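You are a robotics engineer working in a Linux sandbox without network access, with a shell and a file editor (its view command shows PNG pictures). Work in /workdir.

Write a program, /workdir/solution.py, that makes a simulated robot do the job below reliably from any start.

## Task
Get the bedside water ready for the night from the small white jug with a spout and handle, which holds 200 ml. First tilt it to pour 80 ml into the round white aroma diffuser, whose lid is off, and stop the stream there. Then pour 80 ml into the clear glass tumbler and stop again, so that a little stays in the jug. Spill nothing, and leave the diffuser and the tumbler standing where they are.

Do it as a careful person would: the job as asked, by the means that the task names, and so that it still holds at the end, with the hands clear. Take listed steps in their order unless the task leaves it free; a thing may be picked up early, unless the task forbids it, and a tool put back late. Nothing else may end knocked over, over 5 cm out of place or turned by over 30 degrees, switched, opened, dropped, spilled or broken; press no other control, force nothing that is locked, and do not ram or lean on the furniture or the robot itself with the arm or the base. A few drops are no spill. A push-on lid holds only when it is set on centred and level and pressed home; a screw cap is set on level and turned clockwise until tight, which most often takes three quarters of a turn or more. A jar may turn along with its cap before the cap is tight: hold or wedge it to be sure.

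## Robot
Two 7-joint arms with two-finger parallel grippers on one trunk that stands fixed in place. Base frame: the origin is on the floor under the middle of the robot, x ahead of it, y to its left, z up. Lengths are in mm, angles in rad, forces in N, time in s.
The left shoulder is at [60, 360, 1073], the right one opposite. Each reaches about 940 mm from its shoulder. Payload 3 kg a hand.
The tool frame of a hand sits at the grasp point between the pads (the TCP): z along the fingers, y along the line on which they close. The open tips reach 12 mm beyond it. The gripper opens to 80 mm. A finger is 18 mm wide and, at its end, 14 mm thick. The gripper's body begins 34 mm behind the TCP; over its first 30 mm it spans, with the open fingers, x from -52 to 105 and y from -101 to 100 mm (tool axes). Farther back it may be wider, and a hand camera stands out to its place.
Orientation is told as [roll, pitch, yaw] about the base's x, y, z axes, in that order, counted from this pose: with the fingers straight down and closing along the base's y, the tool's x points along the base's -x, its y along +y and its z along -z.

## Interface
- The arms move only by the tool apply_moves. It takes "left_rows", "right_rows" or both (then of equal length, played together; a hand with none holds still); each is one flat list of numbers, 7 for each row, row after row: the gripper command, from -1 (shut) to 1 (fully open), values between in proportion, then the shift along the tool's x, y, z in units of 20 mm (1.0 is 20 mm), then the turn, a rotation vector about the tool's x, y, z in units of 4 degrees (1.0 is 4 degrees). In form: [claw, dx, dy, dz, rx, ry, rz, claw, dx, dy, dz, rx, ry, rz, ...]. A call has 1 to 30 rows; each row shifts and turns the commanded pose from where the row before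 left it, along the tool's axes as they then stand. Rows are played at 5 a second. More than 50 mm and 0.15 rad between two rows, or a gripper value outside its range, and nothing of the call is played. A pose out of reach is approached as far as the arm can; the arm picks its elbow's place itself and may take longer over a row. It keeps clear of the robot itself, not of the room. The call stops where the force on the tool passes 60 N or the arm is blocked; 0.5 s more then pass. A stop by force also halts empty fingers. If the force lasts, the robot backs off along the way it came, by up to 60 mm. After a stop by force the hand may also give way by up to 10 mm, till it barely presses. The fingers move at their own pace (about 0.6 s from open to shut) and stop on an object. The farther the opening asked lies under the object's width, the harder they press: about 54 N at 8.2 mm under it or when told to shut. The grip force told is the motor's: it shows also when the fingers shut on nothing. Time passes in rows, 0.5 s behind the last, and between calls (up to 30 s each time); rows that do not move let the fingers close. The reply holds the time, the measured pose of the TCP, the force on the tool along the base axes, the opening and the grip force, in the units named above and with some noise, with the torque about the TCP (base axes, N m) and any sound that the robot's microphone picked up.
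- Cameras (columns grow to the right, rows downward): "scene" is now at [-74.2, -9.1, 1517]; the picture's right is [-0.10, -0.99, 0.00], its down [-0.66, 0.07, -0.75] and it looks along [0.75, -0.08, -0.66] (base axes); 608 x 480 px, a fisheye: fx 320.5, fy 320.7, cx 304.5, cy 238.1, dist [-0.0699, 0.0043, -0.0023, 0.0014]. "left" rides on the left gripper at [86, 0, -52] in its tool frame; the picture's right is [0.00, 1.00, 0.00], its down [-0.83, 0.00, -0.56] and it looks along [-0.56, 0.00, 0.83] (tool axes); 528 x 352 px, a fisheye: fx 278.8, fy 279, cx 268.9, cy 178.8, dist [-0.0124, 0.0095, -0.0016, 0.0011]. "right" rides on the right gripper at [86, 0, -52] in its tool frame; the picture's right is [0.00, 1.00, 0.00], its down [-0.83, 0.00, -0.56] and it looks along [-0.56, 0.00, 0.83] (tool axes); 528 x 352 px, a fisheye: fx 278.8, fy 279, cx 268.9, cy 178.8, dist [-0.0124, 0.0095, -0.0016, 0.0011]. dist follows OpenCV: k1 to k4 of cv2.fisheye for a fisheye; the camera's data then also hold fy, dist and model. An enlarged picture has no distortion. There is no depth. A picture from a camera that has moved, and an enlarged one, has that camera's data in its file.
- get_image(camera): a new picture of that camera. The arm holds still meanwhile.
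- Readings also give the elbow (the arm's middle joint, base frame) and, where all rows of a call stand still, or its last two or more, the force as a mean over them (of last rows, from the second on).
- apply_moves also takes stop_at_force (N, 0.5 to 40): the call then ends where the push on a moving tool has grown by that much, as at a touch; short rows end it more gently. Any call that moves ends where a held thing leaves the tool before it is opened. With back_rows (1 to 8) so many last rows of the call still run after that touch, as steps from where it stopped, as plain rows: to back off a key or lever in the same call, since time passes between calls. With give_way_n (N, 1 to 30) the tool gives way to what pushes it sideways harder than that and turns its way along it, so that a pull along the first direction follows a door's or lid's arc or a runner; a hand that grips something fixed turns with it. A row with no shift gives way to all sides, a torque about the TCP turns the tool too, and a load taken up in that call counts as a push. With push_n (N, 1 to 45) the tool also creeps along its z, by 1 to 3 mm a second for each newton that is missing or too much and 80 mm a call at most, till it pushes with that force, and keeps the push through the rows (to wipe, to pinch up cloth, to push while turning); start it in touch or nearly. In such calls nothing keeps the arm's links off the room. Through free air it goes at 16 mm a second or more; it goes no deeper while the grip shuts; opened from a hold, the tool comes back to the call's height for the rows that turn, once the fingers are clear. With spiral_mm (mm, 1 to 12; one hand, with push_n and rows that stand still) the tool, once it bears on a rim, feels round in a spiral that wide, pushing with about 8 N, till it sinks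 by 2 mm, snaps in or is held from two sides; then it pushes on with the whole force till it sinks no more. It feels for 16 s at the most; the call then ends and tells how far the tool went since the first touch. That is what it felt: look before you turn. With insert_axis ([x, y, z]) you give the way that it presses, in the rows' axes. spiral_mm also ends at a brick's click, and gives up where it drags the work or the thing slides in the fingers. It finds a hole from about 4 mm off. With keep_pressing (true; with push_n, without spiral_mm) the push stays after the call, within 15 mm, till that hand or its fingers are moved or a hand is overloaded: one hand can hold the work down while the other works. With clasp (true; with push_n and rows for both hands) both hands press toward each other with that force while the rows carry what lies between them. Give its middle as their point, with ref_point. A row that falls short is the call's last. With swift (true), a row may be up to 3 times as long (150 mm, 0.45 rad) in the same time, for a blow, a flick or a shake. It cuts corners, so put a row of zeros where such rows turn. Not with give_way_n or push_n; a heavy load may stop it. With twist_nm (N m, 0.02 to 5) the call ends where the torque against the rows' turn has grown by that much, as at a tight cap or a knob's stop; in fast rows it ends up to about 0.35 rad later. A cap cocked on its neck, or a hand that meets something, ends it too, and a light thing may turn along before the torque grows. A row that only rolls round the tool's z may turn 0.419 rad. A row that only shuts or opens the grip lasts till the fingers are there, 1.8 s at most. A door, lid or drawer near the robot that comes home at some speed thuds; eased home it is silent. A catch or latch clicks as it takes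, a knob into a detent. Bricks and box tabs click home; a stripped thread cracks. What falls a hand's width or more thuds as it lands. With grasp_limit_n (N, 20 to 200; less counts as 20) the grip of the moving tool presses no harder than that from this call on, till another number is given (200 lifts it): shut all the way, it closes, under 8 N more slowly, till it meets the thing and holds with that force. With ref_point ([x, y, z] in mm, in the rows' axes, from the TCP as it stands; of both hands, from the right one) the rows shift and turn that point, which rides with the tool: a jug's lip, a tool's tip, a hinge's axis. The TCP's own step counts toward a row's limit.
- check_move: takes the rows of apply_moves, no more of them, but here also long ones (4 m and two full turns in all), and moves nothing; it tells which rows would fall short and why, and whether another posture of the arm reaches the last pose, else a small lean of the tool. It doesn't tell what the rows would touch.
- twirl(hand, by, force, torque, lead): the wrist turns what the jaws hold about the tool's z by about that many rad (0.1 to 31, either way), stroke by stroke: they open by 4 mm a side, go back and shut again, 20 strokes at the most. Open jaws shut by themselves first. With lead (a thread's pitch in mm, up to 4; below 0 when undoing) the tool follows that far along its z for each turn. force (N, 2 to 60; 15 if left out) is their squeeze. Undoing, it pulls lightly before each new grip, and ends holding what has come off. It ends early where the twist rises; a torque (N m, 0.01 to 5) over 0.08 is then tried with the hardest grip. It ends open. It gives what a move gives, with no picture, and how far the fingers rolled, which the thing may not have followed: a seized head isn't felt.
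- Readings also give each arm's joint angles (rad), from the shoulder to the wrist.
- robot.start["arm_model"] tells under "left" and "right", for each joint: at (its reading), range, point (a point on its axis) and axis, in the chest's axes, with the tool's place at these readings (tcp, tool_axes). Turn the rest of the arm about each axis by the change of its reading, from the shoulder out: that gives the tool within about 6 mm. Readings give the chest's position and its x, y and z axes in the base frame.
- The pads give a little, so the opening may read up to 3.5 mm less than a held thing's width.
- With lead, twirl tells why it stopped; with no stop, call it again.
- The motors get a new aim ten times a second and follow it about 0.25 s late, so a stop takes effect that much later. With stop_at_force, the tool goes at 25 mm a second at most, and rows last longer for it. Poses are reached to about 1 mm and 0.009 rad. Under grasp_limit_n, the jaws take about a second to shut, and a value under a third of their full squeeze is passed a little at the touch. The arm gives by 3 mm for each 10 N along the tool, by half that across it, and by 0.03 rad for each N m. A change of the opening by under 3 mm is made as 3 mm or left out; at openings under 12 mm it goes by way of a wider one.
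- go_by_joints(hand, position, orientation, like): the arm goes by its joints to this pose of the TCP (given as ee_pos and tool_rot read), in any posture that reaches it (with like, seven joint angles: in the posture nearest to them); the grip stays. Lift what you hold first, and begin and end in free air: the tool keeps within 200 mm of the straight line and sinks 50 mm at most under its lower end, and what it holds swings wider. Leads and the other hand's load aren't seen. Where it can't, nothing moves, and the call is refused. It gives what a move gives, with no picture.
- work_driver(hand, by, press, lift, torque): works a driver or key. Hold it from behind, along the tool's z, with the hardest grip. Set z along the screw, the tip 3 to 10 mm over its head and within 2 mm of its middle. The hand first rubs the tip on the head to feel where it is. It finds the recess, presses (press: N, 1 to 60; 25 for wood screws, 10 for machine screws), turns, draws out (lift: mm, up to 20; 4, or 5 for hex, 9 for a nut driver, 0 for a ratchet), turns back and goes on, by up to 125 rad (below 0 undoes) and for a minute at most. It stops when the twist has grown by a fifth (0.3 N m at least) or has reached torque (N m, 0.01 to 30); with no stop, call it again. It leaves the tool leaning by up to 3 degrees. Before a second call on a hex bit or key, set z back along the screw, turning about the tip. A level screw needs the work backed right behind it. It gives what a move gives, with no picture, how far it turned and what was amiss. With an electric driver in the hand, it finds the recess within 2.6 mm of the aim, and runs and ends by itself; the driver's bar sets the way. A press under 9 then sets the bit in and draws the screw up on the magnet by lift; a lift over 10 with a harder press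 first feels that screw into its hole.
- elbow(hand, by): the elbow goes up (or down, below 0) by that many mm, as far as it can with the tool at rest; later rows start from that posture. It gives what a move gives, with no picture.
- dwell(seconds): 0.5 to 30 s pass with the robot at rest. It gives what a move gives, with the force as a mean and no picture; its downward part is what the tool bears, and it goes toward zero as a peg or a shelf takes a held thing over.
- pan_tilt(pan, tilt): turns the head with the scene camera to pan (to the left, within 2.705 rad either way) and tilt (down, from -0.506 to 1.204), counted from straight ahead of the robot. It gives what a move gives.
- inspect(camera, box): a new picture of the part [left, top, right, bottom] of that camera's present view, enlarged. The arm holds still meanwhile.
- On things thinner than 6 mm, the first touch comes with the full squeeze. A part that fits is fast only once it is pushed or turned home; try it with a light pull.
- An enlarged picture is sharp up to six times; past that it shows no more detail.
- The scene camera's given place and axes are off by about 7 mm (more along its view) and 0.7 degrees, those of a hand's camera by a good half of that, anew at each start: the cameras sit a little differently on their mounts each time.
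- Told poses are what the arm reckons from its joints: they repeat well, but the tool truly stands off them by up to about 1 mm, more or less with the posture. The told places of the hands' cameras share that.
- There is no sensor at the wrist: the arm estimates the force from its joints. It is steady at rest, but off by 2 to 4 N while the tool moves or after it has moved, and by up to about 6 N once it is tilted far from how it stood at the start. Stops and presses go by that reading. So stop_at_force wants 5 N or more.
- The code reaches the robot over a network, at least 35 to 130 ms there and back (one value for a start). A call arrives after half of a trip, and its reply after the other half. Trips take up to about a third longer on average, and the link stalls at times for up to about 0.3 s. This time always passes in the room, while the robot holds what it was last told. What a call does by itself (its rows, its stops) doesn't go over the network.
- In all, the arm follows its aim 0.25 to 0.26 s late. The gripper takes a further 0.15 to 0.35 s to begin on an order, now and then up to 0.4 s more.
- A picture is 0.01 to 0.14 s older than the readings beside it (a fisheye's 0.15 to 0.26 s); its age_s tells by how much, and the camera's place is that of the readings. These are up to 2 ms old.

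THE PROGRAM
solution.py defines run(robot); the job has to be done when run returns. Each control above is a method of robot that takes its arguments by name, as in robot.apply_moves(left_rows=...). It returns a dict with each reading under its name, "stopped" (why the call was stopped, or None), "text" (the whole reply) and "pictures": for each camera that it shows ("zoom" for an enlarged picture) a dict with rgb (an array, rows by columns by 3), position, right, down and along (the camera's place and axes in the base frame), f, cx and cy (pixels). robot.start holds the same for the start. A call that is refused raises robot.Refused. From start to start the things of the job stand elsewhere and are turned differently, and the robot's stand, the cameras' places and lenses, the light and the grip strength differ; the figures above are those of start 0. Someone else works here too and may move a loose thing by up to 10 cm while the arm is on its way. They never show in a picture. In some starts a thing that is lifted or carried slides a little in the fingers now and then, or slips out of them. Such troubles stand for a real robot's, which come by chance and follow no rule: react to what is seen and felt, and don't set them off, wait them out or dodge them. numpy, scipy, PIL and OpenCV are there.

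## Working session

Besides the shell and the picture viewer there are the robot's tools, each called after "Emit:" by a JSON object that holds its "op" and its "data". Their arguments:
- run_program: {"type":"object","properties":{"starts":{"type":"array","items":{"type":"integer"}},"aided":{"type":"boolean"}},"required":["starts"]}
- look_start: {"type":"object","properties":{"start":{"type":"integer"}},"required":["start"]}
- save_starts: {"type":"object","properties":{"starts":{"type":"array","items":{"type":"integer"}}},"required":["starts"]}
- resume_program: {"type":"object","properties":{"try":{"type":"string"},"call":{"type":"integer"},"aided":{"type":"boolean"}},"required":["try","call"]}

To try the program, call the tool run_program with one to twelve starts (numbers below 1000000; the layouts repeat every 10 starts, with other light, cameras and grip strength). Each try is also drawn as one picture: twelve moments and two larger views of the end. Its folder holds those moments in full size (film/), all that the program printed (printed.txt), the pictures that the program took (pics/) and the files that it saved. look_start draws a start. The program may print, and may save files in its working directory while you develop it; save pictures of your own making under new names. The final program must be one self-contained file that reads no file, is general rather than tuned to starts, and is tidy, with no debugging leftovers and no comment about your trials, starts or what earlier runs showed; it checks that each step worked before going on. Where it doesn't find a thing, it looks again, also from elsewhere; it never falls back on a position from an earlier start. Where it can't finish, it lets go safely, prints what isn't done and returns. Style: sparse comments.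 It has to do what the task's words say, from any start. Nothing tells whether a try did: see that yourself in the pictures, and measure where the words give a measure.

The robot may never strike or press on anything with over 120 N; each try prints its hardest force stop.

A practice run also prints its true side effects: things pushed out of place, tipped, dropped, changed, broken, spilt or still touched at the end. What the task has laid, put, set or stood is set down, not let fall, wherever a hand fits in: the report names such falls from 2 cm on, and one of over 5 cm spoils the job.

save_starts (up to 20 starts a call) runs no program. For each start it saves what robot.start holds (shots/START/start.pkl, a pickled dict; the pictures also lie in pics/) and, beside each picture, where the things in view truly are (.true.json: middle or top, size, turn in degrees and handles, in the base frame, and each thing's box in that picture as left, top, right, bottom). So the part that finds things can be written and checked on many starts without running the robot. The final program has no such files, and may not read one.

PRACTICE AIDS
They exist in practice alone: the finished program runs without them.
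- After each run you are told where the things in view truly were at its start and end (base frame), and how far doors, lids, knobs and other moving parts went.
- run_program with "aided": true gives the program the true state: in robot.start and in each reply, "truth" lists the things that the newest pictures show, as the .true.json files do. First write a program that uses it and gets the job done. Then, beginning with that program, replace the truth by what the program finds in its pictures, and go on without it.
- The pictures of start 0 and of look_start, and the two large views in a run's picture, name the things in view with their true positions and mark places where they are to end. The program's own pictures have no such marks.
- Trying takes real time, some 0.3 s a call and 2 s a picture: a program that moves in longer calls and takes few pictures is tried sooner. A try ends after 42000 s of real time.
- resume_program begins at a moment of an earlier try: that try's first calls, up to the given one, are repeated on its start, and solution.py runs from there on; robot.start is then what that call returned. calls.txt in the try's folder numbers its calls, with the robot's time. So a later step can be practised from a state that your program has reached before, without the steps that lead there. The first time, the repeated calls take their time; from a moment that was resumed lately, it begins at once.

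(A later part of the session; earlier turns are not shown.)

View /workdir/pics/m1.png

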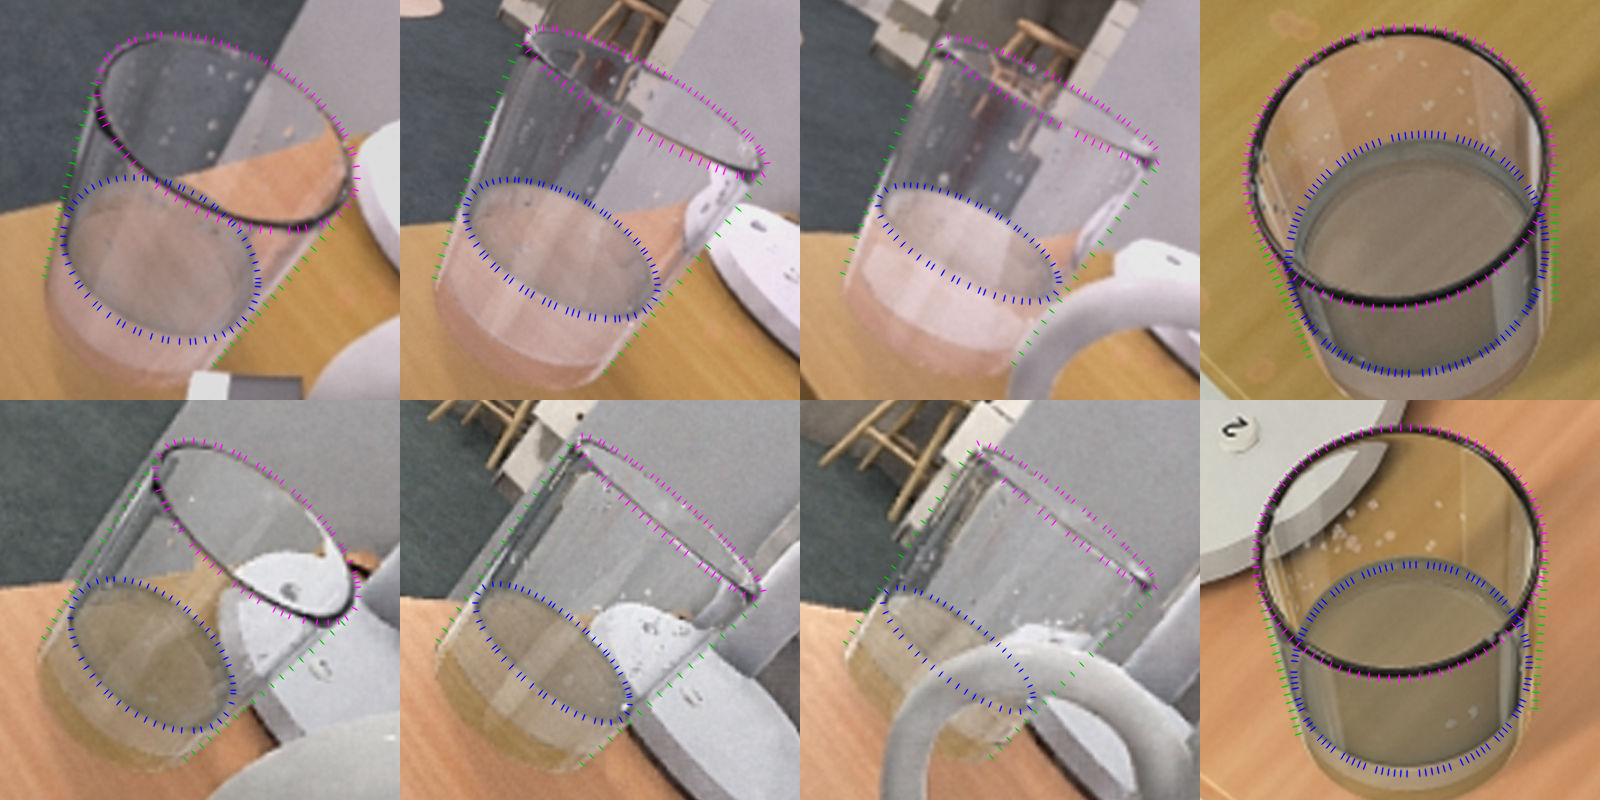

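```bash
cd /workdir && ls . src dev runs shots && cat src/a_vis.py
```

```text
.:
dev
pics
runs
shots
solution.py
src
start0
tab.py
tab2.py

dev:
base.py
curve.pkl
digits.txt
e1.py
e2.py
e3.py
e4.py
e5.py
e6.py
e7.py
e8.py
e8a.py
e9.py
fake.py
geo.py
hdr.py
holds.pkl
k1.py
k2.py
k3.py
k4.py
k5.py
k6.py
labels.pkl
log.py
mont.py
mounts.pkl
offs.pkl
p1.py
p10.py
p2.py
p3.py
p4.py
p5.py
p6.py
p7.py
p8.py
p9.py
patches.pkl
pv.py
util.py

runs:
002_start1
003_start0
004_start0
005_start0
006_start0
007_start0
008_start0
009_start0
010_start21
010_start22
010_start23
011_start20
011_start21
011_start22
011_start23
011_start24
011_start25
011_start26
011_start27
011_start28
011_start29
012_start21
012_start25
012_start26
012_start29
013_start21
013_start25
013_start26
013_start27
013_start28
013_start29
014_start20
014_start21
014_start22
014_start23
014_start24
014_start25
014_start26
014_start27
014_start28
014_start29

shots:
0
1
10
11
12
13
14
15
16
17
18
19
2
3
4
5
6
7
8
9

src:
a_vis.py
import time

import cv2
import numpy as np
from scipy.interpolate import CubicSpline
from scipy.spatial.transform import Rotation

X, Y, Z = np.eye(3)
DOWN = np.diag([-1.0, 1.0, -1.0])
rad, deg = np.radians, np.degrees


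def norm(v):
    return np.linalg.norm(v, axis=-1)


def unit(v):
    return v / (norm(v)[..., None] + 1e-12)


def dot(a, b):
    return np.sum(a * b, axis=-1)


def heading(angle):
    return np.stack([np.cos(angle), np.sin(angle), np.zeros_like(angle)], -1)


def wrap(angle):
    return (angle + np.pi) % (2 * np.pi) - np.pi


def turn(vector):
    return Rotation.from_rotvec(vector).as_matrix()


def turn_of(matrix):
    return Rotation.from_matrix(matrix).as_rotvec()


class Pose:
    def __init__(self, p, R=np.eye(3)):
        self.p, self.R = np.array(p, float), np.array(R, float)

    def __call__(self, points):
        return self.p + np.asarray(points, float) @ self.R.T

    def __mul__(self, other):
        return Pose(self(other.p), self.R @ other.R)

    def __add__(self, shift):
        return Pose(self.p + shift, self.R)

    def inverse(self):
        return Pose(-self.p @ self.R, self.R.T)

    @property
    def yaw(self):
        return np.arctan2(-self.R[0, 1], self.R[1, 1])

    @property
    def tilt(self):
        return np.arctan2(self.R[2, 0], self.R[2, 2])


def placed(p, yaw=0.0, tilt=0.0):
    return Pose(p, turn(Z * yaw) @ turn(-Y * tilt))


# ---------------------------------------------------------------- pictures

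PALE, DARK, ANY, LINE = 1, -1, 0, 2     # edge kinds: pale inside, dark inside, any step, dark line


class View:
    def __init__(self, picture, offset=np.zeros(3)):
        self.pos = np.array(picture['position'], float) + offset
        u, _, vt = np.linalg.svd([picture['right'], picture['down'], picture['along']])
        self.axes = u @ vt
        self.f = np.array([picture['f'], picture.get('fy', picture['f'])], float)
        self.centre = np.array([picture['cx'], picture['cy']], float)
        self.dist = picture['dist'] if picture.get('model') == 'fisheye' else None
        self.raw = np.asarray(picture['rgb'], np.float32)
        self.raw /= np.percentile(self.raw[::6, ::6], 95)
        self.size = np.array(self.raw.shape[1::-1])
        self.blurred = {}

    def project(self, points):
        q = (points - self.pos) @ self.axes.T
        if self.dist is None:
            return q[..., :2] / np.maximum(q[..., 2:], 1.0) * self.f + self.centre
        r = np.hypot(q[..., 0], q[..., 1]) + 1e-9
        t = np.arctan2(r, q[..., 2])
        scale = t * np.polyval([*self.dist[::-1], 1.0], t * t) / r
        return q[..., :2] * scale[..., None] * self.f + self.centre

    def shows(self, points, margin=4):
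        uv = self.project(points)
        return np.all((uv > margin) & (uv < self.size - margin), -1)

    def pixel(self, point):
        """Width of a pixel at that point, in mm."""
        return float(norm(point - self.pos) / self.f[0])

    def colour(self, points, blur=0.7):
        blur = round(blur, 1)
        if blur not in self.blurred:
            self.blurred[blur] = cv2.GaussianBlur(self.raw, (0, 0), blur)
        uv = self.project(points).astype(np.float32).reshape(-1, points.shape[-2], 2)
        parts = [cv2.remap(self.blurred[blur], uv[i:i + 30000], None, cv2.INTER_LINEAR,
                           borderMode=cv2.BORDER_REPLICATE) for i in range(0, len(uv), 30000)]
        return np.concatenate(parts).reshape(points.shape)

    def contrast(self, points, normals, kinds, width):
        """How strongly the picture shows an edge of the given kind at each point."""
        pixel = self.pixel(points.reshape(-1, 3).mean(0))
        width = max(width, pixel)
        side = normals * np.where(kinds == LINE, 1.5 + 1.5 * width, width)[:, None]
        blur = 0.7 * width / pixel
        inner, outer = self.colour(points - side, blur), self.colour(points + side, blur)
        step = inner - outer
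        found = np.where(kinds * step[..., 2] >= 0, norm(step), 0)
        if np.any(kinds == LINE):
            dip = (inner + outer).mean(-1) - 2 * self.colour(points, blur).mean(-1) - 0.7 * np.abs(step.mean(-1))
            found = np.where(kinds == LINE, np.maximum(dip, 0), found)
        return found

    def agreement(self, points, normals, kinds, width):
        found = self.contrast(points, normals, kinds, width)
        return np.mean(found / (found + 0.15), -1)


# ---------------------------------------------------------------- shapes
# A shape maps an eye (in the thing's own frame) to a list of edges: points, outward normals, kind, seen.

# Jug: origin under the foot, x toward the handle.
JUG_WALL = np.array([(25.5, 0), (31.9, 15), (37.45, 36), (35.75, 52), (31.9, 68), (29.8, 82), (31.3, 98)])
JUG_RIM = np.array([29.7, 7.4, 0.34, 99.7, 0.0, 1.7])      # radius, spout's reach and spread, height, spout's rise, half wall
HANDLE = np.array([(35.8, 86.2), (46.5, 88.7), (57.2, 86.5), (66.2, 80.2), (71.1, 71.2), (71.7, 63.1), (68.8, 54.8),
                   (61.8, 43.8), (52.4, 34.5), (40, 28)])
STRAP = np.array([4.45, 6.6])
GLOBE = np.array([(55.9, 44), (62.9, 70), (60.5, 96), (45.6, 120)])
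MOUTH = np.array([38.8, 122.0])
GLASS = np.array([(34.5, 0), (39.5, 90)])
GLASS_RIM = np.array([39.1, 91.6])
PAD = np.array([9.5, 7.85, 9.15, -6.75, 9.45, -6.6])


def spline(profile):
    return CubicSpline(profile[:, 1], profile[:, 0])


def ring(radius, height, kind, n=48):
    out = heading(np.arange(n) * 2 * np.pi / n)
    return radius * out + height * Z, out, kind, np.ones(n, bool)


def flanks(profile, eye, kind, n=160):
    z = np.linspace(profile[0, 1] + 2, profile[-1, 1] - 2, n)
    wall = spline(profile)
    r, slope = wall(z), wall(z, 1)
    cosine = (r + slope * (eye[2] - z)) / np.hypot(eye[0], eye[1])
    spread = np.arccos(np.clip(cosine, -1, 1))
    out = heading(np.arctan2(eye[1], eye[0]) + np.r_[spread, -spread])
    z, r, slope = (np.tile(a, 2)[:, None] for a in (z, r, slope))
    return r * out + z * Z, unit(out - slope * Z), kind, np.tile(np.abs(cosine) < 1, 2)


def behind(profile, points, eye):
    q = points[:, None] + unit(eye - points)[:, None] * np.arange(0, 130, 4.0)[:, None]
    wall = np.interp(q[..., 2], profile[:, 1], profile[:, 0], left=0, right=0)
    return np.any(np.hypot(q[..., 0], q[..., 1]) < wall - 0.5, 1)


def seen_ring(radius, height, kind, eye, n=48):
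    points, out, kind, seen = ring(radius, height, kind, n)
    normals = unit(np.cross(np.cross(Z, out), eye - points))
    return points, normals, kind, seen


def handle_line(n):
    line = CubicSpline(np.arange(len(HANDLE)), np.insert(HANDLE, 1, 0, 1))
    s = np.linspace(0.4, len(HANDLE) - 1.2, n)
    return line(s), unit(line(s, 1))


def jug_rim(angle):
    radius, reach, spread, height, rise, _ = JUG_RIM
    spout = np.exp(-(angle / spread) ** 2)[:, None]
    return -(radius + reach * spout) * heading(angle) + (height + rise * spout) * Z


def jug_body(eye, kind=PALE):
    points, normals, _, seen = flanks(JUG_WALL, eye, kind)
    seen &= ~behind(JUG_WALL, points, eye) & ((points[:, 2] < 80) | (points[:, 0] > -22))
    return [(points, normals, kind, seen)]


def jug_round(eye):
    radius, height, wall = JUG_RIM[[0, 3, 5]]
    return jug_body(eye) + [seen_ring(radius + wall, height, PALE, eye, 24), seen_ring(radius - wall, height, DARK, eye, 24)]


def jug_shape(eye, kind=PALE):
    edges = jug_body(eye, kind)
    angle = np.linspace(-np.pi, np.pi, 90, endpoint=False)
    rim = jug_rim(angle)
    out = unit(np.cross(jug_rim(angle + 0.01) - jug_rim(angle - 0.01), eye - rim))
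    edges.append((rim + JUG_RIM[5] * out, out, kind, ~behind(JUG_WALL, rim + 4 * out, 2 * rim - eye)))
    edges.append((rim - JUG_RIM[5] * out, out, DARK, behind(JUG_WALL, rim - 3 * out - 8 * unit(eye - rim), 2 * rim - eye) & (dot(eye - rim, rim * [1, 1, 0]) > 0)))
    line, along = handle_line(60)
    across = np.cross(along, Y)
    for side in (1, -1):
        out = side * unit(np.cross(along, eye - line))
        a, b = STRAP[0] * dot(out, across), STRAP[1] * out[:, 1]
        points = line + (STRAP[0] * a[:, None] * across + STRAP[1] * b[:, None] * Y) / np.hypot(a, b)[:, None]
        free = ~behind(JUG_WALL, points + out, eye) & ~behind(JUG_WALL, points + out, 2 * points - eye)
        edges.append((points, out, kind, free))
    return [(p, n, k, seen & ~covered(p + 3 * n, eye, line, 6.2)) for p, n, k, seen in edges]


def covered(points, eye, balls, radius):
    """Whether the line of sight through each point passes through one of the balls."""
    return np.any(norm(np.cross(unit(points - eye)[:, None], balls - eye)) < radius, 1)


def diffuser_shape(eye):
    return [flanks(GLOBE, eye, PALE), seen_ring(*MOUTH, DARK, eye, 90)]


def tumbler_shape(eye):
    return [flanks(GLASS, eye, ANY, 18), seen_ring(*GLASS_RIM, LINE, eye, 90)]


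def pads_shape(gap):
    back, root, top, base, near, far = PAD
    sides = [((near, back, base), (near, back, top)), ((near, back, top), (near, 0, top)),
             ((far, 0, base), (far, root, base)), ((far, root, base), (near, root, base))]

    def shape(eye):
        edges = []
        for sign in (1, -1):
            for ends in sides:
                a, b = (np.array(ends) + Y * gap / 2) * [1, sign, 1]
                points = a + np.linspace(0.2, 0.8, 8)[:, None] * (b - a)
                edges.append((points, sign * unit(np.cross(b - a, eye - points)), DARK, np.ones(8, bool)))
        return edges
    return shape


def outline(shape, pose, view, hidden=None):
    edges = shape(pose.inverse()(view.pos))
    points = pose(np.vstack([e[0] for e in edges]))
    normals = np.vstack([e[1] for e in edges]) @ pose.R.T
    kinds = np.concatenate([np.full(len(e[0]), e[2]) for e in edges])
    length = np.cumsum(norm(np.cross(np.diff(points, axis=0, prepend=0), unit(points - view.pos))))
    spaced = np.diff(length // (0.5 + 2.5 * view.pixel(pose.p)), prepend=-1) > 0
    seen = np.concatenate([e[3] for e in edges]) & spaced & view.shows(points)
    if hidden is not None:
        seen &= ~hidden(points, view.pos)
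    return points[seen], normals[seen], kinds[seen], seen


def nearest_edges(view, points, normals, kinds, reach):
    """Offset along each normal to the best edge within reach, and that edge's strength."""
    pixel = view.pixel(points.mean(0))
    step = max(pixel / 2, reach / 12)
    t = np.arange(-np.ceil(reach / step) - 1, np.ceil(reach / step) + 2) * step
    found = view.contrast(points + t[:, None, None] * normals, normals, kinds, max(step, 0.4)).T
    peak = (found[:, 1:-1] >= found[:, :-2]) & (found[:, 1:-1] > found[:, 2:])
    best = np.argmax(peak * found[:, 1:-1] / (1 + (t[1:-1] / reach) ** 2), 1)
    rows = np.arange(len(points))
    a, b, c = (found[rows, best + k] for k in range(3))
    return t[best + 1] + step * np.clip((a - c) / (2 * (a - 2 * b + c) - 1e-9), -0.5, 0.5), b * peak[rows, best]


def grid(span, step, a=X, b=Y):
    t = np.arange(-round(span / step), round(span / step) + 1) * step
    return (t[:, None, None] * a + t[:, None] * b).reshape(-1, 3)


def scan(view, shape, pose, shifts, width, hidden=None):
    points, normals, kinds, _ = outline(shape, pose, view, hidden)
    if len(points) < 12:
        return np.zeros(len(shifts))
    return view.agreement(points + shifts[:, None], normals, kinds, width)


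def fit(view, shape, pose, freedom, reaches=(4, 2, 1), hidden=None, pivot=np.zeros(3)):
    """Moves the pose till the outline lies on the picture's edges; freedom: mm along and rad about x, y, z.
    Returns the pose and the share of the outline that found its edge."""
    start, change, freedom = pose, np.zeros(6), np.asarray(freedom, float)
    pixel = view.pixel(pose.p)
    tolerance = 0.3 + 0.5 * pixel
    for reach in reaches:
        points, normals, kinds, _ = outline(shape, pose, view, hidden)
        if len(points) < 12:
            return start, 0.0
        offset, strength = nearest_edges(view, points, normals, kinds, reach + pixel)
        J = np.hstack([normals, np.cross(points - pose(pivot), normals)]) * freedom
        target = offset + J @ change
        for slack in (1, 0.6, 0.4, 0.25, 0.25):
            miss = (target - J @ change) / max(reach * slack, tolerance)
            weight = strength / (strength + 0.08) / (1 + miss ** 2) ** 2 / (3 * tolerance) ** 2
            change = np.linalg.solve((J.T * weight) @ J + np.eye(6), (J.T * weight) @ target)
        pose = Pose(start(pivot) + (change * freedom)[:3], turn((change * freedom)[3:]) @ start.R) * Pose(-pivot)
    return pose, float(np.mean((np.abs(target - J @ change) < 1.5 * tolerance) & (strength > 0.03)))


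def fingers(tool, gap):
    """Tells which points the fingers hide from the hand's camera."""
    balls = tool([(0, side * (gap / 2 + y), z) for side in (1, -1) for y, z in ((8, 3), (8, -4), (18, -18), (30, -28))])
    return lambda points, eye: covered(points, eye, balls, 13)


def camera_offset(shots):
    """Where the hand's camera truly sits against its told place, from how it sees the finger pads."""
    sight = unit(np.array([86.0, 0, -52]))
    shifts = (grid(13, 1.3, Y, np.cross(Y, sight)) + np.arange(-14, 15, 2)[:, None, None] * sight).reshape(-1, 3)
    score = sum(scan(view, pads_shape(gap), tool, shifts @ tool.R.T, 1.0) for view, tool, gap in shots)
    found = [(tool.p - fit(view, pads_shape(gap), tool + tool.R @ shifts[np.argmax(score)], [9, 9, 9, 0, 0, 0],
                           (1.2, 0.8, 0.5))[0].p) @ tool.R for view, tool, gap in shots]
    return np.median(found, 0)


def held_jug(eye):
    return jug_shape(eye, ANY)


def rectangle(length, width, kind, n=12):
    t = np.linspace(-0.85, 0.85, n)[:, None]
    half = np.array([length, width, 0]) / 2
    sides = [(out + t * np.cross(Z, out)) * half for out in (X, Y, -X, -Y)]
    return lambda eye: [(p, unit(np.cross(p[1] - p[0], eye - p)), kind, np.ones(n, bool)) for p in sides]


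display_shape = rectangle(38, 25.5, DARK)


def peaks(score, places, count, apart):
    score, found = score.astype(float), []
    for _ in range(count):
        found.append(places[np.argmax(score)])
        score[norm(places - found[-1]) < apart] = -np.inf
    return found


def search(view, shape, poses, span, step, hidden=None):
    """The best of these poses, each shifted about the table by up to span."""
    shifts = grid(span, step)
    score = np.array([scan(view, shape, pose, shifts, 0.8 * step, hidden) for pose in poses])
    i, k = np.unravel_index(np.argmax(score), score.shape)
    return poses[i] + shifts[k], score[i, k]


def find_display(view, diffuser):
    places = diffuser.p + 22 * Z + grid(160, 2)
    white = np.median(view.colour(diffuser(ring(50, 112, ANY)[0])), 0)
    tint = np.log(view.colour(places) / white + 0.05)
    green = np.clip(tint[:, 1] - tint[:, ::2].max(1), -0.03, 0.08) * (tint[:, 1] > -1.0)
    green = cv2.GaussianBlur(green.reshape(161, 161), (0, 0), 5).ravel()
    found = [search(view, display_shape, [placed(p, a) for a in rad(np.arange(0, 180, 7.5))], 9, 1.5)
             for p in peaks(green, places, 4, 30)]
    return fit(view, display_shape, max(found, key=lambda f: f[1])[0], [3, 3, 0, 0, 0, 0.1], (2, 1))


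# The display's digits 0 to 9, each as 13 rows of 9 ink levels.
DIGITS = (
    '002332100036776510258778840388425972497203883497102883596102783597102883497103883388414872269767851036787520002343200',
    '001221000024665100257897200366797200232597200110497200000497200000497200000497100111597310245799642367888774134444442',
    '112332100146777520378778951477436972233115972110136962001368731013687410137863100369742111599865552588887873244444432',
    '112332110246777521478879951476437972243226972112457841112689731102468852222115984575214984599757973268888741123454310',
    '110012210100256620001479840013689830025778830147647830267327830586237941798668974677779985233348952100026730000013420',
    '122222210267766641389766641488422210488533200499777630478668972134224894121002795454214884488657862258888630013444210',
    '001222100024676520158878851378534541487322210598666520599768861598425983597202884488313883269757862036888730012444310',
    '222222221477777762377778983123237962000037730000168510001487300002695100003883000015972000016961000016851000013420000',
    '012332100146667530378657961488314982388314872168756851158878840377546862587202884597202894488546873147777741012444210',
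    '012332100146776410378778840597325972596103883597214883389757983147767983023335883244214872378667841147887520012343100',
)
GLYPHS = [cv2.resize(np.array(list(d), np.float32).reshape(13, 9), (27, 39), interpolation=cv2.INTER_CUBIC) for d in DIGITS]


def read_display(view, display):
    """The three digits on the scale, or None."""
    x, y = np.meshgrid(np.arange(-20, 7.5, 0.264), np.arange(9.5, -6, -0.264))
    best, grams = 0.86, None
    for way in (1, -1):
        ink = -view.colour(display(way * (x[..., None] * X + y[..., None] * Y)), 0.5).mean(-1)
        match = np.array([cv2.matchTemplate(ink, glyph, cv2.TM_CCOEFF_NORMED) for glyph in GLYPHS])
        room = match.shape[2] - 54
        match = np.array([match[:, :, k:k + room].reshape(10, -1) for k in (0, 27, 54)])
        match = match[:, :, np.argmax(match.max(1).sum(0))]
        if match.max(1).min() > best:
            best, grams = match.max(1).min(), int(match.argmax(1) @ [100, 10, 1])
            read_display.m = best, np.diff(np.sort(match, 1)[:, -2:]).min()
    return grams


def jug_water(level):
    def shape(eye):
        points, normals, kind, seen = seen_ring(spline(JUG_WALL)(level) - 3.4, level, DARK, eye, 120)
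        at_rim = points + (eye - points) * (100 - level) / (eye[2] - level)
        return [(points, normals, kind, np.hypot(at_rim[:, 0], at_rim[:, 1]) < 25)]
    return shape


def tumbler_water(level):
    return lambda eye: [seen_ring(spline(GLASS)(level) - WALL, level, DARK, eye, 120)]
WALL = 2.5

def water_level(view, surface, pose, levels, hidden=None):
    score = np.array([scan(view, surface(level), pose, np.zeros((1, 3)), 0.6, hidden)[0] for level in levels])
    return levels[np.argmax(score)], score.max(), score
```

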